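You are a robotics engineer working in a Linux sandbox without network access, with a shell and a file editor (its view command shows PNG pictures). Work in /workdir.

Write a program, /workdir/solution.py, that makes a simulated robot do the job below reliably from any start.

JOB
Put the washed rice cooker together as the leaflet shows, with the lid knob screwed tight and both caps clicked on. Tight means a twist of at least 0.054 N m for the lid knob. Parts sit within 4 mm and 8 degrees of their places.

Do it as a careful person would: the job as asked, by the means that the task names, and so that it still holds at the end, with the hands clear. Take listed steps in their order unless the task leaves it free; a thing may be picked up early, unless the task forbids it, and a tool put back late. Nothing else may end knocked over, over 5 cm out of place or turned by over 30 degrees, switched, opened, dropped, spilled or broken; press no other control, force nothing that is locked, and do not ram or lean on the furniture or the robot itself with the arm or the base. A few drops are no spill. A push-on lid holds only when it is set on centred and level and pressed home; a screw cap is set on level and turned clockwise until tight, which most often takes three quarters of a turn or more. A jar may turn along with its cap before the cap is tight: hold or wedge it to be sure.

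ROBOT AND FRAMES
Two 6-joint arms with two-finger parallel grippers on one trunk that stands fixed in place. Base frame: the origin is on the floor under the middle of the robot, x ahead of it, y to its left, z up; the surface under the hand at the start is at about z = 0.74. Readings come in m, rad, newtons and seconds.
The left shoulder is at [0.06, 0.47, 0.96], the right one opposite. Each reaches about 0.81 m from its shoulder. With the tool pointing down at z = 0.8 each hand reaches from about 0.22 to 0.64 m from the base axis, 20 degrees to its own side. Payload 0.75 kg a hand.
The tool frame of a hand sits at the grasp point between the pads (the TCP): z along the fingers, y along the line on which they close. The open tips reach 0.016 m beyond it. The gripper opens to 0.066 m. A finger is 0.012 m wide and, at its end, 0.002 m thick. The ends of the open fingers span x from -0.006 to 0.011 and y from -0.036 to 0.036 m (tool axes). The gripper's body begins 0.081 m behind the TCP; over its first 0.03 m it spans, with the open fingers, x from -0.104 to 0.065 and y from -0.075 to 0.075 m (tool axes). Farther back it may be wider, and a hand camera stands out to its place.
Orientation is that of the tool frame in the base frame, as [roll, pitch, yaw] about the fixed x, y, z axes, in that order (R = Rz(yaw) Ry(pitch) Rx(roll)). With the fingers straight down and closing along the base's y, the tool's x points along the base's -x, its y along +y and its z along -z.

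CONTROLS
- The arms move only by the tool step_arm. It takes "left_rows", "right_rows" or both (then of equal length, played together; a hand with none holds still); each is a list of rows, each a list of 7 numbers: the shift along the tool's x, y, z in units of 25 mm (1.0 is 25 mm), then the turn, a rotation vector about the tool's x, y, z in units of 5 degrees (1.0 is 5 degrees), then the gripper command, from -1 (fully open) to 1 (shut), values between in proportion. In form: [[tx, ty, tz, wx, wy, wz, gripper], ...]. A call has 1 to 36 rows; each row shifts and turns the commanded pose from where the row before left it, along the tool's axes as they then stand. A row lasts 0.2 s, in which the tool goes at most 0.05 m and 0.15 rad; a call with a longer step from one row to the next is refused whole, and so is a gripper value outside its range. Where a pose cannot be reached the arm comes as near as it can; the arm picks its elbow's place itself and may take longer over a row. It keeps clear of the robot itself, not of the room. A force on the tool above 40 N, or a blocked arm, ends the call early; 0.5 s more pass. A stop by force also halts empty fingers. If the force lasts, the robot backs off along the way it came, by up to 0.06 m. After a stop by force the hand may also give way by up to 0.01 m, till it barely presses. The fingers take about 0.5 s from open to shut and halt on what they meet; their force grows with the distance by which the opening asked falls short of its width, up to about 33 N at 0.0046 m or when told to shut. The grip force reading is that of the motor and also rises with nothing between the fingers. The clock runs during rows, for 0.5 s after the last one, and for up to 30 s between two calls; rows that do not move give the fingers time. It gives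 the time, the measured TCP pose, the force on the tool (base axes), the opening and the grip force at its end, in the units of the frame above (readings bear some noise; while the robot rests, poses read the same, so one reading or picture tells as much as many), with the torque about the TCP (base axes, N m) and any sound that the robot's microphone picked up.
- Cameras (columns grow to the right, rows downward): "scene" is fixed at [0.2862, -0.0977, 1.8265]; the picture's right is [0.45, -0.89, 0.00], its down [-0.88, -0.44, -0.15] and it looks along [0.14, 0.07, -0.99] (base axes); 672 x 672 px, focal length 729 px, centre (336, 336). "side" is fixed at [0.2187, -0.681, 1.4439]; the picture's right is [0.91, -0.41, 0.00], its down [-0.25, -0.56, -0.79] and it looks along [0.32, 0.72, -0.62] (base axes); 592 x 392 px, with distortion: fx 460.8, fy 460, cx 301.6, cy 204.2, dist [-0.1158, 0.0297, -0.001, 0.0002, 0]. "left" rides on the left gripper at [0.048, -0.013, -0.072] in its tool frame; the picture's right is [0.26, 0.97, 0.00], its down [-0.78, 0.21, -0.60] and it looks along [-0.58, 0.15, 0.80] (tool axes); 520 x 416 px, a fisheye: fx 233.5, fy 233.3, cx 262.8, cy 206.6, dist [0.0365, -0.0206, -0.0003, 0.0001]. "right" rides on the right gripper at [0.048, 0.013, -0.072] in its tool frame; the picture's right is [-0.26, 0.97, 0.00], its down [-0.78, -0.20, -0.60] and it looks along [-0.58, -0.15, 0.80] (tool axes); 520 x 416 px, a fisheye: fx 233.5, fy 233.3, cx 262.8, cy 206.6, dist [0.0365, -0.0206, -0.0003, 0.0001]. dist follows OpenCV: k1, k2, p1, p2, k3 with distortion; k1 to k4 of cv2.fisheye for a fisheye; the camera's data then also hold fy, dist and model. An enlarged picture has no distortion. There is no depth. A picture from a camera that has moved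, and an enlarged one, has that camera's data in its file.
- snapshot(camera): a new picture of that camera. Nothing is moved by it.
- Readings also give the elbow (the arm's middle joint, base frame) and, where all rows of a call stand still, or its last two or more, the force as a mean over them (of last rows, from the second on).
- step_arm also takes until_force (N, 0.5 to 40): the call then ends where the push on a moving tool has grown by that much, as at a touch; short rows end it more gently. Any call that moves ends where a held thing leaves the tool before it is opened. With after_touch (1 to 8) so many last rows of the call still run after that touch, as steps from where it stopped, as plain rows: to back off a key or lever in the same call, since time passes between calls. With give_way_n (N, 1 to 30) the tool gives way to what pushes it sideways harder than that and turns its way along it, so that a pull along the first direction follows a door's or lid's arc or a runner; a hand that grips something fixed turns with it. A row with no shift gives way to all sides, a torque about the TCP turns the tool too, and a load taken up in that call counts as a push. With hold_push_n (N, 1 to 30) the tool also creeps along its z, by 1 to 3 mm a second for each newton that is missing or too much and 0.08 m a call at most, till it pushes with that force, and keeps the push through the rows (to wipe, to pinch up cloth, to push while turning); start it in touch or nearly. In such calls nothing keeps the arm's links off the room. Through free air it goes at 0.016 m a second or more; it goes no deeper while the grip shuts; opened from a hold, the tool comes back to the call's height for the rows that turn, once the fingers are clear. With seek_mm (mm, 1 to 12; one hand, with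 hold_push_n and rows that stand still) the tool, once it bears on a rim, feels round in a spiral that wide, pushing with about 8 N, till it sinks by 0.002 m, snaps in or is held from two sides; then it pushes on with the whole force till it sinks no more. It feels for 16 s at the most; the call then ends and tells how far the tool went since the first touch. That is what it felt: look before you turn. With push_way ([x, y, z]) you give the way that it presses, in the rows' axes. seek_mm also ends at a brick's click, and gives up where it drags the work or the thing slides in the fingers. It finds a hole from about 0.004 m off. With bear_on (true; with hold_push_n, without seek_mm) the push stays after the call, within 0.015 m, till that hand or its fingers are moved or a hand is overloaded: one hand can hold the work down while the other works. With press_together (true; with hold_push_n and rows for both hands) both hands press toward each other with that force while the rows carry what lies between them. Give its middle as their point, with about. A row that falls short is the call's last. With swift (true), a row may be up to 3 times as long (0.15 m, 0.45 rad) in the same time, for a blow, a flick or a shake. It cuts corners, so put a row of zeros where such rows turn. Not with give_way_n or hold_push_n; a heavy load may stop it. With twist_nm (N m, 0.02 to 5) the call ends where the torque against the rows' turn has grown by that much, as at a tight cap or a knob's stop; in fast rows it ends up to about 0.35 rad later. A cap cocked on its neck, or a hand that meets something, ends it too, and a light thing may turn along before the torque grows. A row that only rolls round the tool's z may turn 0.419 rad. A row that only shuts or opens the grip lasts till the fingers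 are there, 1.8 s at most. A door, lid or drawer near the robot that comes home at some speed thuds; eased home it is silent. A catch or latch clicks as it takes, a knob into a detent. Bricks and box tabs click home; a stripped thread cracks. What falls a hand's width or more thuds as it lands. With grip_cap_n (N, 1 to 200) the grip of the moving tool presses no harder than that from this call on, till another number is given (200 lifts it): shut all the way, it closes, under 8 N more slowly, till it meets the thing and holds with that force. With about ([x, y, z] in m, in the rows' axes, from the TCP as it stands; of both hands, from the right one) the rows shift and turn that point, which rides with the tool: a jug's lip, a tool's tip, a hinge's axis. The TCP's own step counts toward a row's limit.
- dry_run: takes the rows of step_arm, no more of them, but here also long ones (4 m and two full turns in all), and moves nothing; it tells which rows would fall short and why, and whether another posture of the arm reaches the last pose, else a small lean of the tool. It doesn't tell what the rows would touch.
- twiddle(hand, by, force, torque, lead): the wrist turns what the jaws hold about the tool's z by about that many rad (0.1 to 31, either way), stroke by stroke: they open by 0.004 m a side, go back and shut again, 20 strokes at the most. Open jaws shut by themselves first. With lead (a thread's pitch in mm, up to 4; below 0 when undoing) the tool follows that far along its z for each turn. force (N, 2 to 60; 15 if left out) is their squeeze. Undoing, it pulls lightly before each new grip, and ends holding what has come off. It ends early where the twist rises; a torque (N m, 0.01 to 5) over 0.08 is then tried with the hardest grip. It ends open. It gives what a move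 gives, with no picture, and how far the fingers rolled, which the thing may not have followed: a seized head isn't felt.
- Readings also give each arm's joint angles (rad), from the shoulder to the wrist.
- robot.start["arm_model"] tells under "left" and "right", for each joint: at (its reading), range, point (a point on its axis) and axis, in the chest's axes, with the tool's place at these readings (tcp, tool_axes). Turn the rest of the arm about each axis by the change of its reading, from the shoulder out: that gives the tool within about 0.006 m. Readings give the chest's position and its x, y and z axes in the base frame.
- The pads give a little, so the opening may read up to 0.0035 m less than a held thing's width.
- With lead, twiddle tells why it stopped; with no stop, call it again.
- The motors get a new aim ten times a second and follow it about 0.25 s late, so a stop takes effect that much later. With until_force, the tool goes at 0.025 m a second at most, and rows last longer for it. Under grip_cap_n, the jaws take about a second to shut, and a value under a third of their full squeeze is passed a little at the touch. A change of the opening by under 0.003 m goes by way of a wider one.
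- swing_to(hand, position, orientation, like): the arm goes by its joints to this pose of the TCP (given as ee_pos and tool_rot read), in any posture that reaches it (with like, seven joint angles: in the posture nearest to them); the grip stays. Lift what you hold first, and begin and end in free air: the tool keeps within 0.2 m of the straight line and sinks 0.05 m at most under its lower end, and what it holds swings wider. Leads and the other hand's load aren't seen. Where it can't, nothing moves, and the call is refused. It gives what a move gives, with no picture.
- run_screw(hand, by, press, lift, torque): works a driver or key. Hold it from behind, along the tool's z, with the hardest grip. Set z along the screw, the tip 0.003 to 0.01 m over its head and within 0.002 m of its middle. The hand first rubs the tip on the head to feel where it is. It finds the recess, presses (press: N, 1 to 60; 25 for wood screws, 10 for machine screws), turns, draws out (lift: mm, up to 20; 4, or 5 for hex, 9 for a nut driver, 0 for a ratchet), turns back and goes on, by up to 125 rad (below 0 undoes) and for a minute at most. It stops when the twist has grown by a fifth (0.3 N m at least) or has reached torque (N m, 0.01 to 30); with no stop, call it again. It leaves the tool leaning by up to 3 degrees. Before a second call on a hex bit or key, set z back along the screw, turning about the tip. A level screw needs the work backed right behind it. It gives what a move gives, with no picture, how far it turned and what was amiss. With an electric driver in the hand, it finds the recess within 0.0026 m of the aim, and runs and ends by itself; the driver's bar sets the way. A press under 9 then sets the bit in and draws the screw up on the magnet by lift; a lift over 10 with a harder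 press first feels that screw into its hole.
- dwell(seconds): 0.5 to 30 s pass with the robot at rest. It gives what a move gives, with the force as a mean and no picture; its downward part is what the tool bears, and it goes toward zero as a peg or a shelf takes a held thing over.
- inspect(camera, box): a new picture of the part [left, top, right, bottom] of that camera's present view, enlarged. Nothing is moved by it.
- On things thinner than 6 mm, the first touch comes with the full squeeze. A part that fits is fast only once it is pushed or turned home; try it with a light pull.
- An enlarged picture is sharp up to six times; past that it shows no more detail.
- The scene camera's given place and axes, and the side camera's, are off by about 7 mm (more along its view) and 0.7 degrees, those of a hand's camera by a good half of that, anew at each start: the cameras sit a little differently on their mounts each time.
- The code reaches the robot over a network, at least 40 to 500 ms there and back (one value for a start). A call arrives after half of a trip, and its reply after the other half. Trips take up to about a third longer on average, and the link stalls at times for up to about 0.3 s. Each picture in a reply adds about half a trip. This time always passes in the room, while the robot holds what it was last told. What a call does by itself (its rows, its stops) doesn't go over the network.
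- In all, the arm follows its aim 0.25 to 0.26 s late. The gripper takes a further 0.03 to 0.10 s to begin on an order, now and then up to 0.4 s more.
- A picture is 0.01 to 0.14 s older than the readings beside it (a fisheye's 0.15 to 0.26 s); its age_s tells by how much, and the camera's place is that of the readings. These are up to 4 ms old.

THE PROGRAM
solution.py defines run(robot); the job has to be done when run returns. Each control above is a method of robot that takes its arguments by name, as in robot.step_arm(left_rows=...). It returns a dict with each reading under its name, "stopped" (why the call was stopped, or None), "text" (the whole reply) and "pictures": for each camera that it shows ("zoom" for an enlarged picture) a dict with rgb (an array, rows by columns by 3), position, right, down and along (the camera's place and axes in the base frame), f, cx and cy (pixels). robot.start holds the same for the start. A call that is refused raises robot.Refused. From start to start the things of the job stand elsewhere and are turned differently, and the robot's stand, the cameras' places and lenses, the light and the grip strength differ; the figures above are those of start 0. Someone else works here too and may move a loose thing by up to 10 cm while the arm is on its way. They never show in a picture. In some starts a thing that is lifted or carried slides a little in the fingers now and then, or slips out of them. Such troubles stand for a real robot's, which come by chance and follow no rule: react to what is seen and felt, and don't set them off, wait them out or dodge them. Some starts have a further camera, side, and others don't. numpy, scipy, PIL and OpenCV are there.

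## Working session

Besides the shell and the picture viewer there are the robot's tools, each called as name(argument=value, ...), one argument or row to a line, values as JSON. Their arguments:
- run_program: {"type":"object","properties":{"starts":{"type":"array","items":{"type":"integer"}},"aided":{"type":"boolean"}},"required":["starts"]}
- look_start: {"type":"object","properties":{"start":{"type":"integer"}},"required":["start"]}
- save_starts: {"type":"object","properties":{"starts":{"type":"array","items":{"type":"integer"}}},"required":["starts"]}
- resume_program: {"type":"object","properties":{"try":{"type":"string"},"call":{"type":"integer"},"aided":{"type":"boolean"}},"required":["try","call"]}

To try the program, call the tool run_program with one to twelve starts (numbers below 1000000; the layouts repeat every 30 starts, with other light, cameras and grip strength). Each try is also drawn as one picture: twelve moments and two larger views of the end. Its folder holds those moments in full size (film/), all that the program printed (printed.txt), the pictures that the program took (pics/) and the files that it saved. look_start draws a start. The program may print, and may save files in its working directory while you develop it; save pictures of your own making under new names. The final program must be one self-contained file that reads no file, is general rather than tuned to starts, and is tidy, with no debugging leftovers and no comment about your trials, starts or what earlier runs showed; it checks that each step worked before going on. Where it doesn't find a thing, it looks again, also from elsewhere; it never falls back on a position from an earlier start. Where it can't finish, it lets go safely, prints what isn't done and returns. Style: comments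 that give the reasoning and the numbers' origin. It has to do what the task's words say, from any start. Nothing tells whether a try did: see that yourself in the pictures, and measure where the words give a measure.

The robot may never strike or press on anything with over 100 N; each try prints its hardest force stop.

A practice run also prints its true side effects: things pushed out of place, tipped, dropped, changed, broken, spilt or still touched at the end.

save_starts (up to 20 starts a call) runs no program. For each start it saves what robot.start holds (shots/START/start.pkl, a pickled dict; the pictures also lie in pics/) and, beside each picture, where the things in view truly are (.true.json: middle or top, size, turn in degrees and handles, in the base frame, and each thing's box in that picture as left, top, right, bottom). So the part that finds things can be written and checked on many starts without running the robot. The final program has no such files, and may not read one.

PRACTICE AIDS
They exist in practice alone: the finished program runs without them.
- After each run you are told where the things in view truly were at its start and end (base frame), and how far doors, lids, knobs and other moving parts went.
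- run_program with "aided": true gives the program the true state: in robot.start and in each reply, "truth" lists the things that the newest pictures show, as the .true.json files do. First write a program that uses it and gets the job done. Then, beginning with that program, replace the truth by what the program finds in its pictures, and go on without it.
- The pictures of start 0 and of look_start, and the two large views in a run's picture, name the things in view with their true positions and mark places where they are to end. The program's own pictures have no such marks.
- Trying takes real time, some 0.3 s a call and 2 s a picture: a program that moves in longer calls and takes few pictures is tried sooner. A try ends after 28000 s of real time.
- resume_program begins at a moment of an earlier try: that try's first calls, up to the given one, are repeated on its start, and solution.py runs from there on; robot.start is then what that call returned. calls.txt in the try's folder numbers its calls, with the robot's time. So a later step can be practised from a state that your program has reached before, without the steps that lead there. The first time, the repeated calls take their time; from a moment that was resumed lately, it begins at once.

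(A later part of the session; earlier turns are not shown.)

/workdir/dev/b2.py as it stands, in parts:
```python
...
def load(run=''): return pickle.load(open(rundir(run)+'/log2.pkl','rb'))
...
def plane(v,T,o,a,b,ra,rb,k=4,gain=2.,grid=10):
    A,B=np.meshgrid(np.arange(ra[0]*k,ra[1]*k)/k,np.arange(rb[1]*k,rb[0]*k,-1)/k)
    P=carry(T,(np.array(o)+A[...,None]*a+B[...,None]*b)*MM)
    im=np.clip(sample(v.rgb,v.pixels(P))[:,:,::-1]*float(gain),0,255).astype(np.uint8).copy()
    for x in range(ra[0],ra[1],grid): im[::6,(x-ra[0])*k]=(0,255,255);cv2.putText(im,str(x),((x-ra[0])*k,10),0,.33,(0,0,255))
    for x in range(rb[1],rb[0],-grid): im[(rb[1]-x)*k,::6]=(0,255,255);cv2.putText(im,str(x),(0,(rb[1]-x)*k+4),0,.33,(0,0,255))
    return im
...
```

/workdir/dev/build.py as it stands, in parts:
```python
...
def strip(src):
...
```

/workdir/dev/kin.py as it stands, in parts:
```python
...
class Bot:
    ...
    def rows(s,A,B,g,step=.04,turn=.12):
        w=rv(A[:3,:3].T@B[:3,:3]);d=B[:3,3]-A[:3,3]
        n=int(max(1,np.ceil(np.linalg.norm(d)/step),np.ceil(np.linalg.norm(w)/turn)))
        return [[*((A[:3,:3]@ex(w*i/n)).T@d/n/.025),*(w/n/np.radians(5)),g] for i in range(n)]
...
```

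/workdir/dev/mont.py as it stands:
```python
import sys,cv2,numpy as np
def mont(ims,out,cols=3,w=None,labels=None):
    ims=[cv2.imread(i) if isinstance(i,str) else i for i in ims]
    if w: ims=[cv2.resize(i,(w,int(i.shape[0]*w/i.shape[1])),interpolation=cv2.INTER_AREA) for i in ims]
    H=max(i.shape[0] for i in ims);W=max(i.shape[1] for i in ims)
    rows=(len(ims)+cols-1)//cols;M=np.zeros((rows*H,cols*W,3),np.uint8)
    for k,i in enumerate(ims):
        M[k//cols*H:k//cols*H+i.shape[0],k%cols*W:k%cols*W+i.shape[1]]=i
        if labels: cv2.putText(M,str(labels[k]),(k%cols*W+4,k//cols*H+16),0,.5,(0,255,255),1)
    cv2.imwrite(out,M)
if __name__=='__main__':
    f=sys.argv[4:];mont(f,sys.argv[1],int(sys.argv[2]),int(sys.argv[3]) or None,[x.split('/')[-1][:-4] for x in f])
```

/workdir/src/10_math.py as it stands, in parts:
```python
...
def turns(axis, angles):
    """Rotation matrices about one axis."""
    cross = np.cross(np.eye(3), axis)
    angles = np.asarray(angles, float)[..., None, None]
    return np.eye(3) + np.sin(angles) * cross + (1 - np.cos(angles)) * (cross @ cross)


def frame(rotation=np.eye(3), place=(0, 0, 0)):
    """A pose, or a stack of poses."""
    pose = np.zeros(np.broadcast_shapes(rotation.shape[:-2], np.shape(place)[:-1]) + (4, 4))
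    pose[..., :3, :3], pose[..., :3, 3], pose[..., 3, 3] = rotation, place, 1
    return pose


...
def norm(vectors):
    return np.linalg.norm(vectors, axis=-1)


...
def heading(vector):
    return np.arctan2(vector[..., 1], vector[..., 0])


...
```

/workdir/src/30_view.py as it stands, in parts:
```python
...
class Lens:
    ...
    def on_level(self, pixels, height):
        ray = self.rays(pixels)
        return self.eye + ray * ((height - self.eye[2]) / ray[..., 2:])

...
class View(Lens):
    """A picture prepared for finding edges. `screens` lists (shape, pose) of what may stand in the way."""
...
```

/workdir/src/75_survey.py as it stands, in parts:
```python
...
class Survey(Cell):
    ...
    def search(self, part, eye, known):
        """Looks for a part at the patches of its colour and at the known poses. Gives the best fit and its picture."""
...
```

```bash
cd /workdir; awk '/===== switch/,/FIT switch/' runs/046_start318/notes.txt | cut -c1-170; cat exp/full.py; cat dev/build.py
```

```text
[73 107s] ===== switch cap Lw26:0@-16>0@59 Lw26:45@59>45@0
[75 113s] look switch cap 0.56 155 [-0.1 -0.1 -0.4  2.4 -2.1  1.6]
[80 117s] pick miss [ 0.6  0.8 -1.5 14.   6.8  1.4]
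[81 118s] shut pad [-250.3   64.7    1.2] w 25.2 gf 33 F [ 0.4 -1.1  1.4] M [0. 3. 5.]
[82 119s] lifted pad [-251.1   66.9   28.7] w 25.2 gf 33 F [-0.3  1.2 -4.9] M [-18.  -9.   2.]
[88 130s] held 0.75 98 0.79 115 [ -1.4   0.7   2.9 -11.6  68.2 -11.6]
[88 130s] room [0.6 0.6 0.6] free 7.4 elbow 1.89
[95 138s] peck 0 [0. 0.] hover [-0.2 -0.3 -2.7 12.2 10.6  0.8]
[96 139s]    sink [-0.9  0.7 -2.3 18.2 12.9  0.2] balk 3.1 Fz 1.6
[97 140s]    sink [ 0.1 -0.   0.1 23.8 16.5  0.7] balk 0.9 Fz 1.4
[98 142s] open pad [-177.1   76.4   13.7] w 42.4 gf 0 F [ 0.4 -0.7  1.6] M [ 5.  2. -2.]
[100 144s] look switch cap 0.55 161 [-0.4 -1.9 -0.1  5.9  0.1 -7.6]
[100 144s] ===== switch cap Lw26:45@59>45@0
[102 149s] look switch cap 0.61 151 [ -0.4   0.8   0.6 -18.3   7.9  -6.8]
[106 152s] pick miss [ 0.9  0.3 -1.5  4.5 -3.2 -0.4]
[107 153s] shut pad [-176.3   75.7   12. ] w 25.2 gf 33 F [ 0.1 -2.   1.8] M [18.  4. 14.]
[108 155s] lifted pad [-177.7   75.3   41.8] w 25.2 gf 33 F [ 3.7 -6.4 -4.7] M [-21.  -5. -12.]
[115 165s] held 0.83 103 0.83 103 [ -2.    0.3   2.7 -21.6 -20.5  -8.3]
[115 165s] base cooker 0.36 466 [-0.6  0.5 -0.4  3.8  3.9  2.1]
[115 165s] room [0.5 0.5 0.5] free 5.2 elbow 1.81
[119 168s] peck 0 [0. 0.] hover [  0.1   0.3 -11.1   1.9  -5.4   5.1]
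[120 169s]    sink [-0.4  0.6 -9.  14.1 -8.5  9.9] balk 1.4 Fz 0.6
[121 170s]    sink [ -1.1   0.6  -7.7  16.9 -10.5  17.7] balk 3.5 Fz 4.6
[122 172s]    sink [ -0.8   0.4  -7.   17.6 -10.6  22.4] balk 6.3 Fz 5.2
[127 178s] peck 1 [-0.5  0.2] hover [ -0.   -0.5 -10.8   1.9  -0.5   3.1]
[128 178s]    sink [ -1.2   2.1 -10.   17.7  -7.4   9.4] balk 2.7 Fz 0.3
[129 179s]    sink [ -0.5   0.5 -10.5   4.   -2.5   9.2] balk 2.7 Fz 1.0
[130 180s]    sink [-1.   0.4 -9.9  9.  -3.5  9. ] balk 5.6 Fz 0.7
[131 182s]    sink [-0.7  0.3 -7.8 14.  -8.6 13.9] balk 1.4 Fz 3.9
[132 184s]    sink [ -0.4   0.5  -6.5  19.1 -15.5  16.7] balk 3.7 Fz 4.5
[133 186s]    sink [  0.1  -0.1  -5.7  22.  -16.6  17.5] balk 6.3 Fz 5.2
[143 196s] peck 2 [ 0.2 -0.5] hover [ -0.3   0.6 -11.4   8.3  -0.5   6.3]
[144 197s]    sink [ -1.3  -0.6 -10.2  10.5  -7.4   4.4] balk 2.9 Fz 1.2
[145 198s]    sink [ 0.6  0.1 -9.3  9.1 -9.5  8. ] balk 0.0 Fz 0.3
[146 199s]    sink [ 0.7  1.  -8.2 14.  -7.6 19.9] balk 2.4 Fz 3.4
[147 201s]    sink [ 0.6  0.5 -8.1  8.9 -9.6 22.2] balk 0.0 Fz 2.1
[148 202s]    sink [ -0.2   0.7  -6.9  20.5 -12.6  23.1] balk 2.3 Fz 4.2
[149 205s]    sink [ -0.2   0.2  -6.2  25.5 -12.6  21. ] balk 5.1 Fz 5.2
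[150 207s]    sink [ -1.9  -1.5  -4.4  32.2 -19.4  18.2] balk 1.7 Fz 1.0
[151 209s]    sink [ -1.5  -1.9  -3.6  30.8 -23.5  20.7] balk 4.5 Fz 1.1
[152 210s]    sink [ -0.7  -1.7  -1.7  32.7 -24.8  34.8] balk 1.6 Fz -0.2
[153 212s]    sink [ -0.6  -1.9  -1.5  32.7 -24.8  34.8] balk 4.1 Fz 0.1
[154 213s]    sink [ -0.6  -1.3  -0.9  37.2 -28.7  34.9] balk 5.9 Fz 2.3
[157 217s] held 0.77 104 0.77 104 [-0.   0.  -0.  -3.8 -0.9 -3. ]
[157 217s] tipping 0.36/1.0 0.28/1.7 0.20/5.7 0.16/9.7 0.15/13.4
[157 217s] left [-0.   0.6  3.2]
[158 220s] open pad [-103.5    2.9   58.2] w 42.4 gf 0 F [ 0.7 -1.  -0.1] M [ 1.  6. -2.]
[160 221s] look switch cap 0.79 168 [ -0.7  -0.6   1.4  -1.4 -13.2 -28.2]
[162 224s] cooker 0.6 [ -2.6  -0.8  -0.   -0.   -0.  -37.1]
[162 225s] press Lw0:15@-2>15@-2
[168 231s] push 4 [-0.3  0.1 -0.8  3.   8.8  1.9]
[168 231s]  pad [-96.7   2.7  66.7] w 4.7 gf 0 F [-1.7  2.5  3.9] M [-8.  2. -1.]
[169 232s] push 7 [0.1 0.2 0.1 5.8 1.7 1.7]
[169 232s]  pad [-97.    2.5  65.8] w 4.7 gf 0 F [-3.   2.5  6.8] M [16.  6. -2.]
[170 233s] push 10 [-0.1  0.5  0.6  5.8  1.7  3.7]
[170 233s]  pad [-96.8   2.2  65.3] w 4.7 gf 0 F [-2.7  1.4  9.5] M [ 3.  6. -3.]
[171 235s]    >> None heard: snap
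[171 235s] push 13 [ 0.6  0.3  2.7  3.7 -4.2  5.2]
[171 235s]  pad [-97.6   2.5  63.2] w 4.7 gf 0 F [-7.7  3.5 12.1] M [ 8. 19.  1.]
[172 237s] FIT switch cap True {'switch cap'}
def experiment(robot): _run(robot)
import sys,glob,ast,re
src=''.join(open(f).read() for f in sorted(glob.glob('/workdir/src/*.py')))
def strip(src):
    lines=src.split('\n');cuts=[]
    for n in ast.walk(ast.parse(src)):
        if (isinstance(n,ast.Expr) and isinstance(n.value,ast.Call) and isinstance(n.value.func,ast.Name) and n.value.func.id in('note','mark','st','tr','save_state')) or \
           (isinstance(n,ast.Assign) and ast.unparse(n.targets[0])=='TAG[0]'):
            assert n.lineno==n.end_lineno;cuts.append((n.lineno-1,n.col_offset,n.end_col_offset))
    for i,a,b in sorted(cuts,reverse=True):
        l=lines[i];head,tail=l[:a],l[b:]
        if head.endswith('; '): head=head[:-2]
        elif tail.startswith('; '): tail=tail[2:]
        lines[i]=head+tail if (head+tail).strip() else None
    out='\n'.join(l for l in lines if l is not None);ast.parse(out)
    assert not re.search(r'\b(note|mark|st|tr|desc|save_state)\(|TAG',out)
    return out
if len(sys.argv)>1: src+='\n\n'+open('/workdir/dev/hook.py').read()+open(sys.argv[1]).read()
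else: src=strip(src)
open('/workdir/solution.py','w').write(src)
```

```bash
cd /workdir; cat > /tmp/h.py <<'EOF'
import glob,re,numpy as np,collections
np.set_printoptions(precision=1,suppress=True,linewidth=170)
D=collections.defaultdict(list)
for f in sorted(glob.glob('runs/03[5-9]*/notes.txt')+glob.glob('runs/04*/notes.txt')):
    cur=None;first=False;rows=[]
    for l in open(f):
        m=re.search(r'===== (.*?) ([LR])w(\d+):(\d+)@(-?\d+)>(\d+)@(-?\d+)',l)
        if m: cur=m.groups();first=True
        m=re.search(r' held \S+ \S+ (\S+) \S+ \[(.*)\]',l)
        if m and first:
            first=False;v=np.array(m.group(2).split(),float);s=np.array([-48+2.5,13*(1 if cur[1]=='L' else -1),82]);s=s/np.linalg.norm(s)
            D[cur[0],cur[2]].append((v[:3]@s,*(v[:3]-s*(v[:3]@s))))
            rows.append('%s%s %.1f'%(cur[0][:5],cur[1],v[:3]@s))
    print(f[5:18],' '.join(rows))
for k,v in sorted(D.items()): print(k,len(v),np.median(v,0),np.std(v,0))
EOF
python3 /tmp/h.py
```

```text
035_start2/no 
035_start3/no 
035_start4/no 
035_start5/no 
036_start32/n 
036_start33/n 
036_start34/n 
036_start35/n 
037_start60/n 
037_start62/n 
037_start64/n 
037_start66/n 
038_start2/no 
038_start3/no 
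039_start101/ switcL 0.7 drip L 0.1 innerL 4.3 steamL 0.3 lidR -0.1 lidL 1.1 lid kR 1.1 vent L 1.1 paddlR -1.0 paddlR -0.3 paddlR -0.8 paddlR -0.3 paddlR 2.4 paddlR 3.9 paddlR -0.9
039_start103/ drip L 4.0 innerL 4.8 steamL 1.5 lidR -3.1 lidR -1.2 lid kL -0.5 vent L -0.2 paddlR 0.9 paddlR -0.7 paddlR 2.5
039_start91/n switcL 0.6 drip L 0.7 innerL 12.8 steamL 0.5 lidR 0.9 lid kR 0.5 vent R -0.5 paddlR 0.4 paddlR 0.8
039_start92/n drip L 0.5 innerL 4.3 steamL 0.2 lidR 0.5 lid kL 1.0 vent R 1.4 paddlR 0.0 paddlR 0.4
039_start93/n switcL 1.5 switcL 0.7 drip L 4.9 innerL 8.8 steamL 0.4 lidR 0.0 lid kL -0.9 vent L -0.4 paddlR 0.0 paddlR 0.2
039_start97/n switcL 0.5 drip L -0.1 innerL 3.8 steamL 0.2 lidR 0.6 lidL 0.4 lid kL 1.0 vent R 2.5 paddlR -0.4 paddlR 1.5
039_start98/n switcR 1.7 switcL -1.2 drip R -0.4 drip L -0.1 innerL -0.1 steamL -3.2 steamL -2.8 steamL 0.7 lidR 0.1 lid kL 2.4 vent L 1.1 paddlR 0.0 paddlR 0.3 paddlR -0.8
039_start99/n switcR -0.0 drip L 0.0 innerL 7.6 steamL 0.1 lidR 0.4 lidL 0.7 lid kL 0.2 vent L 0.6 paddlR -1.7 paddlR -0.1 paddlR -0.6
042_start101/ switcL 0.5 drip L 0.3 innerL 3.8 steamL 0.3 lidR 0.2 lidL 0.4 lid kR 1.8 vent L 1.2 paddlR -5.2 paddlR -0.1 paddlR -0.3
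042_start103/ switcR 0.1 drip L -0.2 innerL 4.8 steamL 0.6 lidR 3.5 lidL 1.2 lid kL -0.5 vent L 0.8 paddlR 0.5 paddlR -0.3 paddlR 6.9
042_start222/ switcL 2.2 drip L 0.6 innerL 2.5 steamL -0.1
042_start225/ 
042_start233/ switcR 0.8 drip L 0.3 innerL 2.4 steamL 0.3 lidR 0.5 lidR 1.7 lid kL -0.9 vent L 0.4 paddlR -0.8 paddlR 2.8
042_start92/n switcL 0.5 drip L 0.7 innerL 3.0 steamL -0.0 lidR 0.4 lid kL 0.5 vent R 1.3 paddlR -0.0 paddlR -0.3
042_start98/n switcR 1.8 drip R 0.6 drip L -0.1 innerL -2.1 steamL 0.2 lidR 0.3 lid kL 2.5 vent L 1.3 paddlR 0.5 paddlR 0.4 paddlR -0.7
043_start134/ switcR -2.0 drip L 0.4 innerL 11.3 steamL 0.2 lidR 0.4 lidR 1.1 lid kL 1.0 vent R -0.2 paddlR 0.4 paddlR 0.3 paddlR -1.3
043_start136/ switcL 0.2 drip R -0.1 drip L -0.1 innerL 5.2 steamL 0.8 lidR 0.5 lid kL -1.4 vent R 0.6 vent L 0.6 paddlR 0.8 paddlR -0.3 paddlR -0.1
043_start137/ switcL 0.8 drip L 0.6 innerL 6.5 steamL 0.5 lidR 1.0 lid kR -0.1 vent R 0.4 paddlR 0.5 paddlR 1.7
043_start138/ switcL 2.2 switcL 13.1 switcL 0.1 switcL 2.1 switcL 3.4 drip L 0.7 innerL 3.9 steamL 0.7 lidR 3.1 lidL 0.5 lid kL 1.2 vent L 0.5 paddlR 0.4 paddlR 0.7
043_start139/ switcL 0.9 drip L 1.1 innerL 1.7 steamL 0.1 lidR 0.6 lid kL 1.1 vent L 1.4 paddlR 0.5 paddlR -0.5 paddlR -0.1 paddlL 0.5 paddlR 1.6 paddlR 0.7
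043_start140/ switcL 0.2 drip L 1.0 innerL 9.7 steamL 0.0 lidR 0.4 lid kR 1.0 vent L -0.1 paddlR 0.2 paddlR 5.3
043_start141/ switcL 1.1 drip L 1.4 innerL 1.9 steamL 0.4 lidR 0.6 lidL 0.6 lid kL 0.6 vent L 1.6 paddlL 0.8 paddlR 6.7
043_start142/ switcR 0.3 drip R -0.0 drip L 0.3 innerL 2.8 steamL -0.1 lidR 0.7 lid kR 0.6 vent R 0.8 paddlR 1.1 paddlR 3.6
043_start222/ switcL 0.6 drip L 0.3 innerL 7.4 steamL 2.4 lidR 0.4 lid kR 0.6 paddlR 0.3 paddlR 3.1
043_start225/ switcL 0.0 drip L 0.1 innerL 4.9 steamL 0.1 lidR 0.0 lid kL 1.1 paddlR -0.3 paddlR -0.3 paddlR -0.2
044_start120/ switcL 2.6 switcL 8.6 switcL 0.3 switcL -0.2 switcL 5.1 switcL 0.5 switcL -1.0 switcL 5.3 switcL 0.8 drip L 2.6 innerL 3.0 steamL 0.6 lidR 0.1 lidL 0.8 lid kL 0.1 vent R 0.9 vent L 1.1 paddlR 0.1 paddlR 2.9
044_start144/ switcL 0.7 switcL 1.4 switcL 0.7 switcL 2.0 switcL 1.1 drip L 0.9 innerL 3.9 steamL 0.0 lidR 0.4 lidL 0.1 lid kL 0.5 vent L 1.0 paddlR 0.5 paddlR 0.1
044_start145/ switcL 0.7 drip L -0.0 innerL 4.3 steamL 0.0 lidR 0.5 lid kL 0.9 vent R -0.5 paddlR 0.4 paddlR -0.2 paddlR 0.5
044_start146/ switcR -0.2 switcL 0.8 drip L 0.3 innerL 4.2 steamL 0.3 lidR 0.9 lidR 0.4 lid kL 1.0 vent L 1.1 paddlR 0.3 paddlR -0.1 paddlR 0.7
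044_start147/ switcR 0.3 switcL 0.1 drip L 0.7 innerL 4.0 steamL 0.1 lidR 0.4 lid kL 1.1 vent L 0.4 paddlR -0.2 paddlR 0.2
044_start148/ switcR 0.7 drip L -0.7 innerL 8.3 steamL -0.7 lidR -0.1 lid kL 1.2 vent R 2.1 paddlR 0.0 paddlR -0.1 paddlR 0.3
044_start149/ switcL 0.2 drip L 0.7 innerL 3.5 steamL 0.6 lidR 0.1 lid kR 0.6 vent R 0.5 paddlR -0.2 paddlR 2.9
044_start222/ switcL 0.2 drip L 0.4 innerL 12.0 steamL 0.3 lidR 0.6 lid kL -0.8 vent R 0.6 paddlR 0.3 paddlR -0.1
044_start225/ switcL 1.0 switcL 2.0 drip L 0.3 innerL 5.2 steamL 0.4 lidR 0.3 lid kL 1.0
046_start318/ switcL 3.3 switcL 3.3 drip L 3.5 innerL 3.6 steamL 0.6 lidR 0.9 lidL 1.2 lid kL 0.9 vent L 0.7 paddlR -0.4 paddlR -3.6
046_start321/ switcL 1.1 drip L -0.3 innerL 11.2 steamL -0.1 lidR 0.1 lidL 0.9 lid kL 0.5 vent L -0.8 paddlL 1.2 paddlR 6.5
('drip cup', '3') 5 [0.7 0.2 0.2 0. ] [0.6 0.3 0.1 0.2]
('drip cup', '40') 34 [ 0.3  0.1 -0.   0. ] [1.2 0.7 0.4 0.4]
('inner pot', '7') 35 [4.3 1.4 4.  1.6] [3.3 2.9 7.3 1.5]
('lid', '5') 49 [0.5 0.2 0.2 0.1] [0.9 1.  0.5 0.5]
('lid knob', '32') 34 [ 0.7  0.2 -0.   0.1] [0.9 0.3 0.2 0.2]
('paddle', '18') 4 [-0.4  1.  -0.5  0.4] [1.6 0.5 0.4 0.3]
('paddle', '9') 33 [ 0.7  0.2 -0.7  0. ] [2.3 1.4 0.8 0.7]
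('paddle holder', '20') 15 [ 0.4  0.1 -0.1  0.1] [0.5 1.8 0.4 1. ]
('paddle holder', '3') 1 [1.1 0.9 0.1 0.5] [0. 0. 0. 0.]
('paddle holder', '56') 34 [-0.1  0.1  0.2  0.1] [1.  0.7 0.5 0.4]
('steam basket', '16') 37 [ 0.3  0.6 -0.1  0.4] [0.9 1.7 0.2 1. ]
('switch cap', '15') 2 [0.1 0.2 0.2 0.2] [0.3 0.3 0.  0.2]
('switch cap', '26') 53 [ 0.7  0.1 -0.   0.1] [2.3 1.3 0.3 0.7]
('vent cap', '19') 33 [0.7 0.  0.1 0. ] [0.7 0.4 0.1 0.2]
```

```bash
cd /workdir; cat > /tmp/h2.py <<'EOF'
import glob,re,numpy as np,collections,sys
D=collections.defaultdict(list)
for f in sorted(glob.glob('runs/039*/notes.txt')+glob.glob('runs/04*/notes.txt')):
    cur=None
    for l in open(f):
        m=re.search(r'===== (.*?) ([LR]w\d+:\d+@-?\d+>\d+@-?\d+)(.*)',l)
        if m: cur=dict(run=f[5:18],m=m.group(2),more=m.group(3).strip(),p=0,t=[],first=None,base=0);D[m.group(1)].append(cur)
        if cur is None: continue
        if ' peck ' in l: cur['p']+=1
        if ' base ' in l: cur['base']+=1
        if 'TROUBLE' in l: cur['t'].append(l.split('TROUBLE')[1].strip()[:40])
        if ' FIT ' in l: cur=None
for k in sys.argv[1].split(','):
    print(k)
    for c in sorted(D[k],key=lambda c:int(c['m'].split('>')[1].split('@')[0])):
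        if c['base']: print('  ',c['run'],c['m'],'pecks',c['p'],'looks',c['base'],c['t'] or '')
EOF
python3 /tmp/h2.py "switch cap,paddle"
```

```text
switch cap
   039_start101/ Lw26:15@-145>15@0 pecks 1 looks 1 
   039_start97/n Lw26:15@-141>15@0 pecks 1 looks 1 
   042_start101/ Lw26:15@-145>15@0 pecks 1 looks 1 
   042_start222/ Lw26:14@-74>15@0 pecks 1 looks 1 
   042_start92/n Lw26:14@22>15@0 pecks 1 looks 1 
   043_start136/ Lw26:22@-29>15@0 pecks 1 looks 1 
   043_start137/ Lw26:14@-95>15@0 pecks 1 looks 1 
   043_start138/ Lw26:14@157>15@0 pecks 1 looks 1 ['no way to take the switch cap to its pla']
   043_start138/ Lw26:32@19>15@0 pecks 3 looks 3 
   043_start140/ Lw26:15@13>15@0 pecks 1 looks 1 
   043_start142/ Rw26:14@30>15@0 pecks 1 looks 1 
   043_start222/ Lw26:15@-75>15@0 pecks 1 looks 1 
   043_start225/ Lw26:14@-64>15@0 pecks 1 looks 1 
   044_start120/ Lw26:14@160>15@0 pecks 1 looks 1 
   044_start120/ Lw26:15@10>15@0 pecks 3 looks 3 ['the switch cap stays on top']
   044_start120/ Lw26:16@23>15@0 pecks 1 looks 1 ['the switch cap did not click']
   044_start120/ Lw26:15@8>15@-2 pecks 1 looks 1 
   044_start144/ Lw26:14@-6>15@0 pecks 1 looks 1 ['the switch cap did not click']
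   044_start144/ Lw26:14@2>15@0 pecks 1 looks 1 ['the switch cap did not click']
   044_start144/ Lw26:14@3>15@0 pecks 1 looks 1 ['the switch cap did not click']
   044_start144/ Lw26:14@4>15@0 pecks 2 looks 2 ['the switch cap did not click']
   044_start144/ Lw26:14@4>15@0 pecks 2 looks 2 ['the switch cap did not click']
   044_start145/ Lw26:14@1>15@0 pecks 1 looks 1 
   044_start146/ Lw26:14@-2>15@0 pecks 1 looks 1 
   044_start147/ Lw26:15@-47>15@0 pecks 1 looks 1 
   044_start149/ Lw26:15@-59>15@0 pecks 1 looks 1 
   044_start222/ Lw26:14@-75>15@0 pecks 1 looks 1 ['the switch cap did not click']
   044_start225/ Lw26:14@-64>15@0 pecks 1 looks 1 ['the switch cap did not click']
   044_start225/ Lw26:16@1>15@0 pecks 1 looks 1 
   043_start138/ Lw26:20@3>22@0 pecks 7 looks 7 ['the switch cap would not go in']
   043_start141/ Lw26:22@-23>22@0 pecks 1 looks 1 
   044_start120/ Lw26:21@-3>22@0 pecks 1 looks 1 ['the switch cap is not where it should be']
   044_start120/ Lw26:25@-6>22@-2 pecks 1 looks 1 
   046_start321/ Lw26:22@-24>22@0 pecks 1 looks 1 
   039_start91/n Lw26:26@52>30@0 pecks 1 looks 1 
   039_start98/n Rw26:29@-6>30@0 pecks 1 looks 1 
   039_start98/n Lw26:43@-2>30@0 pecks 0 looks 1 ['the switch cap has turned too far in the', 'no way to take the switch cap to its pla', 'no way to take the switch cap to its pla', 'no way to take the switch cap to its pla', 'no way to take the switch cap to its pla', 'no way to take the switch cap to its pla']
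   042_start233/ Rw26:30@149>30@0 pecks 2 looks 1 
   042_start98/n Rw26:29@-5>30@0 pecks 1 looks 1 
   043_start139/ Lw26:30@-25>30@0 pecks 1 looks 1 
   039_start93/n Lw26:37@-33>37@-2 pecks 6 looks 2 
   039_start99/n Rw26:37@169>37@0 pecks 1 looks 1 
   042_start103/ Rw26:37@-120>37@0 pecks 5 looks 4 
   043_start134/ Rw26:38@28>37@0 pecks 1 looks 1 
   044_start148/ Rw26:37@73>37@0 pecks 2 looks 2 
   039_start93/n Lw26:45@-29>45@0 pecks 14 looks 5 ['the switch cap would not go in']
   043_start138/ Lw26:45@61>45@0 pecks 4 looks 3 
   046_start318/ Lw26:45@59>45@0 pecks 3 looks 1 
   044_start120/ Lw26:37@9>52@0 pecks 1 looks 1 ['the switch cap did not click']
   044_start120/ Lw26:37@31>52@-1 pecks 2 looks 1 ['the switch cap did not click']
paddle
   043_start137/ Rw9:14@2>15@-3 pecks 1 looks 1 
   043_start222/ Rw9:14@5>15@0 pecks 1 looks 1 
   044_start149/ Rw9:14@2>15@-1 pecks 1 looks 1 ['the paddle is not where it should be']
   044_start222/ Rw9:14@5>15@-3 pecks 1 looks 1 
   043_start142/ Rw9:22@1>22@2 pecks 1 looks 1 
   042_start233/ Rw9:30@179>30@0 pecks 1 looks 1 
   044_start120/ Rw9:30@178>30@-5 pecks 1 looks 1 
   039_start101/ Rw9:37@178>37@1 pecks 23 looks 5 ['the paddle would not go in']
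   039_start101/ Rw9:37@177>37@1 pecks 23 looks 5 ['the paddle would not go in']
   039_start101/ Rw9:37@-1>37@1 pecks 16 looks 5 ['the paddle would not go in']
   039_start101/ Rw9:37@0>37@1 pecks 16 looks 5 ['the paddle would not go in']
   039_start91/n Rw9:37@179>37@0 pecks 2 looks 1 
   039_start92/n Rw9:37@178>37@0 pecks 1 looks 1 
   039_start93/n Rw18:37@-90>37@84 pecks 3 looks 1 
   039_start99/n Rw9:37@179>37@0 pecks 1 looks 1 
   042_start101/ Rw9:37@178>37@-1 pecks 1 looks 1 
   042_start92/n Rw9:37@178>37@0 pecks 1 looks 1 
   042_start98/n Rw9:37@179>37@0 pecks 1 looks 1 
   043_start134/ Rw9:37@178>37@0 pecks 1 looks 1 
   043_start136/ Rw9:37@179>37@0 pecks 1 looks 1 
   043_start138/ Rw18:37@-90>37@87 pecks 1 looks 1 
   043_start225/ Rw9:37@179>37@0 pecks 2 looks 1 
   044_start145/ Rw9:37@179>37@0 pecks 3 looks 1 
   044_start147/ Rw9:37@178>37@0 pecks 1 looks 1 
   044_start148/ Rw9:38@179>37@0 pecks 2 looks 1 
   046_start318/ Rw18:37@-90>37@88 pecks 3 looks 1 
   039_start101/ Rw18:44@-91>45@91 pecks 21 looks 5 ['the paddle would not go in']
   039_start103/ Rw9:44@0>45@0 pecks 1 looks 1 
   039_start97/n Rw9:44@0>45@0 pecks 1 looks 1 
   039_start98/n Rw9:44@0>45@0 pecks 1 looks 1 
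   042_start103/ Rw9:44@0>45@0 pecks 1 looks 1 ['the paddle is not where it should be']
   043_start140/ Rw9:44@0>45@0 pecks 1 looks 1 
   044_start144/ Rw9:44@0>45@0 pecks 1 looks 1 
   044_start146/ Rw9:45@0>45@0 pecks 1 looks 1 
   043_start139/ Rw9:52@0>52@-2 pecks 1 looks 1 ['the paddle is not where it should be']
   043_start141/ Rw9:82@0>82@0 pecks 2 looks 1 
   046_start321/ Rw9:82@0>82@-1 pecks 1 looks 1 
```

```bash
cd /workdir; cat > /tmp/p.py <<'EOF'
exec(open('/workdir/dev/b2.py').read())
def pic(run,n):
    f=glob.glob(f'/workdir/runs/{run}/pics/{n:03d}_*.png')[0];d=json.load(open(f[:-3]+'json'));d['rgb']=cv2.imread(f)[:,:,::-1].copy();return View(d)
v=pic('045_start321',809)
k=v.size[0]/400
a=v.on_level(np.array([562-400,1421-1200])*k,0.759);b=v.on_level(np.array([795-400,1305-1200])*k,0.759)
print(a,b,norm(b-a))
T=frame(turns(Z,heading(b-a)),a)
im=plane(v,T,(0,0,0),X,Y,(-10,160),(-40,40),k=9,gain=1.1,grid=5)
cv2.imwrite('v/a.png',im)
print(v.eye, v.size)
EOF
python3 /tmp/p.py; python3 /tmp/h2.py "vent cap"
```

```text
[ 0.4 -0.   0.8] [ 0.6 -0.   0.8] 0.14525858558644963
[ 0.3 -0.2  1.8] [672 672]
vent cap
   039_start103/ Lw19:22@-15>22@-44 pecks 1 looks 1 
   039_start93/n Lw19:22@-105>22@-5 pecks 1 looks 1 
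   039_start99/n Lw19:22@-104>22@-43 pecks 1 looks 1 
   042_start103/ Lw19:22@-15>22@-42 pecks 1 looks 1 
   043_start137/ Rw19:22@165>22@41 pecks 1 looks 1 
   043_start138/ Lw19:22@179>22@-4 pecks 1 looks 1 
   043_start140/ Lw19:22@-15>22@-45 pecks 1 looks 1 
   043_start142/ Rw19:22@179>22@43 pecks 1 looks 1 
   044_start144/ Lw19:22@15>22@-45 pecks 1 looks 1 
   044_start147/ Lw19:22@-14>22@-42 pecks 1 looks 1 
   044_start149/ Rw19:22@104>22@48 pecks 1 looks 1 
   044_start222/ Rw19:22@104>22@41 pecks 1 looks 1 
   046_start318/ Lw19:22@-179>22@-3 pecks 1 looks 1 
   039_start101/ Lw19:30@-59>30@-42 pecks 1 looks 1 
   042_start101/ Lw19:30@-59>30@-43 pecks 1 looks 1 
   042_start233/ Lw19:29@-135>30@0 pecks 1 looks 1 
   043_start136/ Lw19:29@-60>30@-43 pecks 1 looks 1 
   044_start120/ Lw19:29@-104>30@-2 pecks 9 looks 3 
   044_start146/ Lw19:13@-40>30@-47 pecks 1 looks 1 
   039_start91/n Rw19:37@74>37@50 pecks 1 looks 1 
   043_start134/ Rw19:37@104>37@38 pecks 1 looks 1 
   043_start139/ Lw19:37@-89>37@-44 pecks 1 looks 1 
   043_start141/ Lw19:37@-44>37@-43 pecks 1 looks 1 
   044_start145/ Rw19:37@119>37@44 pecks 1 looks 1 
   046_start321/ Lw19:37@-44>37@-57 pecks 1 looks 1 
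   039_start92/n Rw19:44@-45>45@46 pecks 1 looks 1 
   039_start97/n Rw19:44@75>45@57 pecks 1 looks 1 
   039_start98/n Lw19:45@-14>45@-41 pecks 1 looks 1 
   042_start92/n Rw19:44@-45>45@50 pecks 1 looks 1 
   042_start98/n Lw19:45@-14>45@-33 pecks 1 looks 1 
   044_start148/ Rw19:45@90>45@38 pecks 1 looks 1 
```

View /workdir/v/a.png

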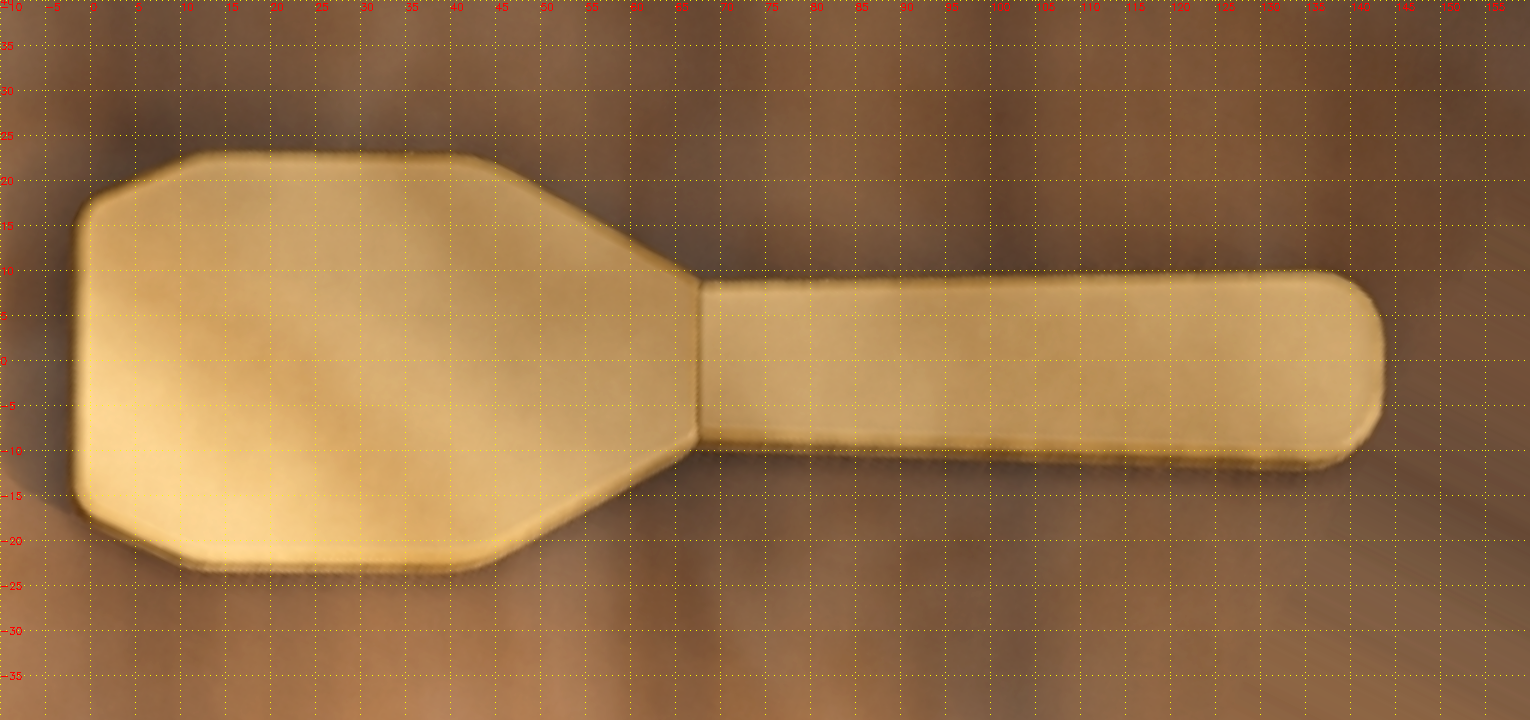

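```bash
cd /workdir; python3 dev/pick.py 046_start321 679,693,704,712 650 2 1.3; cat dev/pick.py; sed -n 1,165p src/20_shape.py
```

```text
exec(open('/workdir/dev/b2.py').read())
# pick.py RUN n,n,n width cols [gain]
V=views(sys.argv[1]);L=[(int(n),V[int(n)]) for n in sys.argv[2].split(',')]
mont([draw(v,gain=float(sys.argv[5]) if len(sys.argv)>5 else 1.2) for n,v in L],'/workdir/v/a.png',int(sys.argv[4]),int(sys.argv[3]),[f"{n} {v.e['cam']} {v.e['tag']}" for n,v in L])

# ---------------------------------------------------------------- shapes

def cuboid(x0, x1, y0, y1, z0, z1):
    return [[(x0, y0, z), (x1, y0, z), (x1, y1, z), (x0, y1, z)] for z in (z0, z1)]


class Shape:
    """A rigid thing as the edges that a picture shows of it and the solids that hide them.

    Sizes are given in mm. An edge sample is a row of: point, tangent, the normals of the two faces
    that meet there, and the radius to which the edge is rounded.
    """

    def __init__(self):
        self.edges, self.blocks, self.cones, self.turned = np.zeros((0, 13)), [], [], []
        self.skin = np.zeros((0, 3))  # points on its surface

    def add_edge(self, points, tangent, face_a, face_b, radius):
        columns = [np.broadcast_to(c, points.shape) for c in (points, tangent, face_a, face_b)]
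        self.edges = np.vstack([self.edges, np.column_stack(columns + [np.full(len(points), radius)])])

    def convex(self, ends, radius, spacing, sign):
        """Adds the edges of the solid between two like polygons and gives its planes."""
        a, b = np.array(ends, float) * MM
        n = len(a)
        faces = [a, b] + [np.array([a[i], a[(i + 1) % n], b[(i + 1) % n], b[i]]) for i in range(n)]
        normals = [unit(np.cross(f[1] - f[0], f[2] - f[0]) * 1e6) for f in faces]
        normals = [m * np.sign(m @ (f[0] - np.vstack([a, b]).mean(0))) for m, f in zip(normals, faces)]
        for i in range(n if spacing else 0):
            j = (i + 1) % n
            for p, q, f, g in ((a[i], a[j], 0, i + 2), (b[i], b[j], 1, i + 2), (a[j], b[j], i + 2, j + 2)):
                count = max(1, int(norm(q - p) / MM / spacing + 0.37))
                share = 0.08 + 0.84 * (np.arange(count) + 0.5) / count
                self.add_edge(p + share[:, None] * (q - p), unit(q - p), sign * normals[f], sign * normals[g],
                              radius * MM)
        return np.array([[*m, m @ f[0]] for m, f in zip(normals, faces)])

    def block(self, ends, radius=0.0, hollow=None, spacing=1.5):
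        outer = self.convex(ends, radius, spacing, 1)
        inner = None
        if hollow is not None:
            inner = self.convex(hollow, 0, spacing, -1)
            # The hollow's mouth lies in a face of the block, which is one of the faces at its edges.
            for plane in outer:
                for columns in (slice(6, 9), slice(9, 12)):
                    at_mouth = abs(self.edges[:, :3] @ plane[:3] - plane[3]) < 1e-6
                    self.edges[at_mouth & (self.edges[:, columns] @ plane[:3] < -0.999), columns] = plane[:3]
                inner[abs(inner - plane).max(1) < 1e-6, 3] += 1
            inner[:, 3] += 0.05 * MM
        self.blocks.append((outer, inner))
        low, high = np.array(ends, float) * MM
        rings = np.linspace(low, high, 5)
        self.skin = np.vstack([self.skin, np.linspace(rings, np.roll(rings, 1, 1), 4, False).reshape(-1, 3)])
        return self

    def hull(self, points):
        """A solid that only hides things."""
        self.blocks.append((ConvexHull(np.array(points, float) * MM).equations * [1, 1, 1, -1], None))
        return self

    def lathe(self, profile, at=(0, 0), count=48):
        """A turned solid about z. The profile (r, z, rounding) runs outward below and inward on top.

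        A corner without a rounding shows no usable edge.
        """
        corners = np.array([p[:2] for p in profile], float) * MM
        along = unit(np.diff(corners, axis=0) * 1e3)
        outward = np.column_stack([along[:, 1], -along[:, 0]])
        angle = np.arange(count) * 2 * np.pi / count
        radial = np.column_stack([np.cos(angle), np.sin(angle), 0 * angle])
        middle = np.array([*at, 0]) * MM
        for i in range(1, len(profile) - 1):
            if len(profile[i]) == 3:
                faces = [radial * r + Z * z for r, z in outward[i - 1:i + 1]]
                self.add_edge(middle + radial * corners[i, 0] + Z * corners[i, 1], np.cross(Z, radial), *faces,
                              profile[i][2] * MM)
        self.cones += [(middle, *p, *q) for p, q in zip(corners, corners[1:])]
        self.turned.append((middle, np.vstack([corners[:1] * [0, 1], corners, corners[-1:] * [0, 1]])))
        self.skin = np.vstack([self.skin] + [middle + r * radial[::count // 16] + z * Z for r, z in corners if r])
        return self

    def distance(self, points):
        """From each point to the solid, below zero inside. Off a block's corners it comes out a little short."""
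        least = np.full(len(points), np.inf)
        for outer, inner in self.blocks:
            away = (points @ outer[:, :3].T - outer[:, 3]).max(1)
            if inner is not None:
                away = np.maximum(away, (inner[:, 3] - points @ inner[:, :3].T).min(1))
            least = np.minimum(least, away)
        for middle, corners in self.turned:
            r, z = norm(points[:, :2] - middle[:2]), points[:, 2]
            square, inside = np.full(len(points), np.inf), np.zeros(len(points), bool)
            for (r0, z0), (dr, dz) in zip(corners, np.diff(corners, axis=0)):
                if dr or dz:
                    share = np.clip(((r - r0) * dr + (z - z0) * dz) / (dr * dr + dz * dz), 0, 1)
                    square = np.minimum(square, (r - r0 - share * dr) ** 2 + (z - z0 - share * dz) ** 2)
                if dz:
                    inside ^= ((z > z0) != (z > z0 + dz)) & (r < r0 + (z - z0) * dr / dz)
            least = np.minimum(least, np.where(inside, -1, 1) * np.sqrt(square))
        return least

    def hides(self, eye, points):
        ray = points - eye
        end = 1 - 0.3 * MM / norm(ray)
        hidden = np.zeros(len(points), bool)

        def span(planes):
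            rate = ray @ planes[:, :3].T + 1e-12
            meet = (planes[:, 3] - planes[:, :3] @ eye) / rate
            return (np.where(rate < 0, meet, 0).max(1).clip(0),
                    np.minimum(np.where(rate > 0, meet, 1).min(1), end))

        for outer, inner in self.blocks:
            enter, leave = span(outer)
            hit = enter < leave
            if inner is not None:
                free_from, free_to = span(inner)
                hit &= (free_from > enter) | (free_to < leave)
            hidden |= hit
        for middle, r0, z0, r1, z1 in self.cones:
            start = eye - middle
            if abs(z1 - z0) < 1e-6:
                t = (z0 - start[2]) / (ray[:, 2] + 1e-12)
                r = norm(start[:2] + t[:, None] * ray[:, :2])
                hidden |= (t > 0) & (t < end) & ((r - r0) * (r - r1) < 0)
                continue
            slope = (r1 - r0) / (z1 - z0)
            r_start, r_rate = r0 + slope * (start[2] - z0), slope * ray[:, 2]
            a = dot(ray[:, :2], ray[:, :2]) - r_rate ** 2 + 1e-15
            b = ray[:, :2] @ start[:2] - r_start * r_rate
            square = b * b - a * (start[:2] @ start[:2] - r_start ** 2)
            for root in (-1, 1):
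                t = (-b + root * np.sqrt(abs(square))) / a
                z = start[2] + t * ray[:, 2]
                hidden |= (square > 0) & (t > 0) & (t < end) & ((z - z0) * (z - z1) < 0)
        return hidden

    def outline(self, eye):
        """Edge points and tangents as seen from the eye, a point just outside of each, and whether
        the edge faces the eye at all and is a border of the silhouette."""
        point, tangent, a, b, radius = np.split(self.edges, [3, 6, 9, 12], axis=1)
        sight = unit(point - eye)
        shows_a, shows_b = dot(a, sight) < 0, dot(b, sight) < 0
        middle = unit(a + b)
        # On a rounded edge the silhouette lies where the sight line grazes the rounding.
        graze = unit(np.cross(tangent, sight))
        graze *= np.sign(dot(graze, middle))[:, None]
        border = shows_a != shows_b
        seen = point + radius * (np.where(border[:, None], graze, middle) - middle / dot(middle, a)[:, None])
        rows = [(seen, tangent, point + 0.15 * MM * middle, shows_a | shows_b, border)]
        for centre, r0, z0, r1, z1 in self.cones:
            if z1 - z0 > max(2 * abs(r1 - r0), 4 * MM) and min(r0, r1) > 0:
                start = eye - centre
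                cosine = (r0 + (r1 - r0) / (z1 - z0) * (start[2] - z0)) / (norm(start[:2]) + 1e-9)
                share = np.linspace(0.2, 0.8, int(np.clip((z1 - z0) / (2 * MM) + 0.37, 3, 10)))[:, None]
                for side in (-1, 1):
                    angle = heading(start) + side * np.arccos(np.clip(cosine, -1, 1))
                    radial = np.array([np.cos(angle), np.sin(angle), 0])
                    low, high = centre + r0 * radial + z0 * Z, centre + r1 * radial + z1 * Z
                    line = low + share * (high - low)
                    there = np.full(len(line), abs(cosine) < 0.95)
                    rows.append((line, 0 * line + unit(high - low), line + 0.15 * MM * radial, there, there))
        return [np.concatenate(column) for column in zip(*rows)]
```

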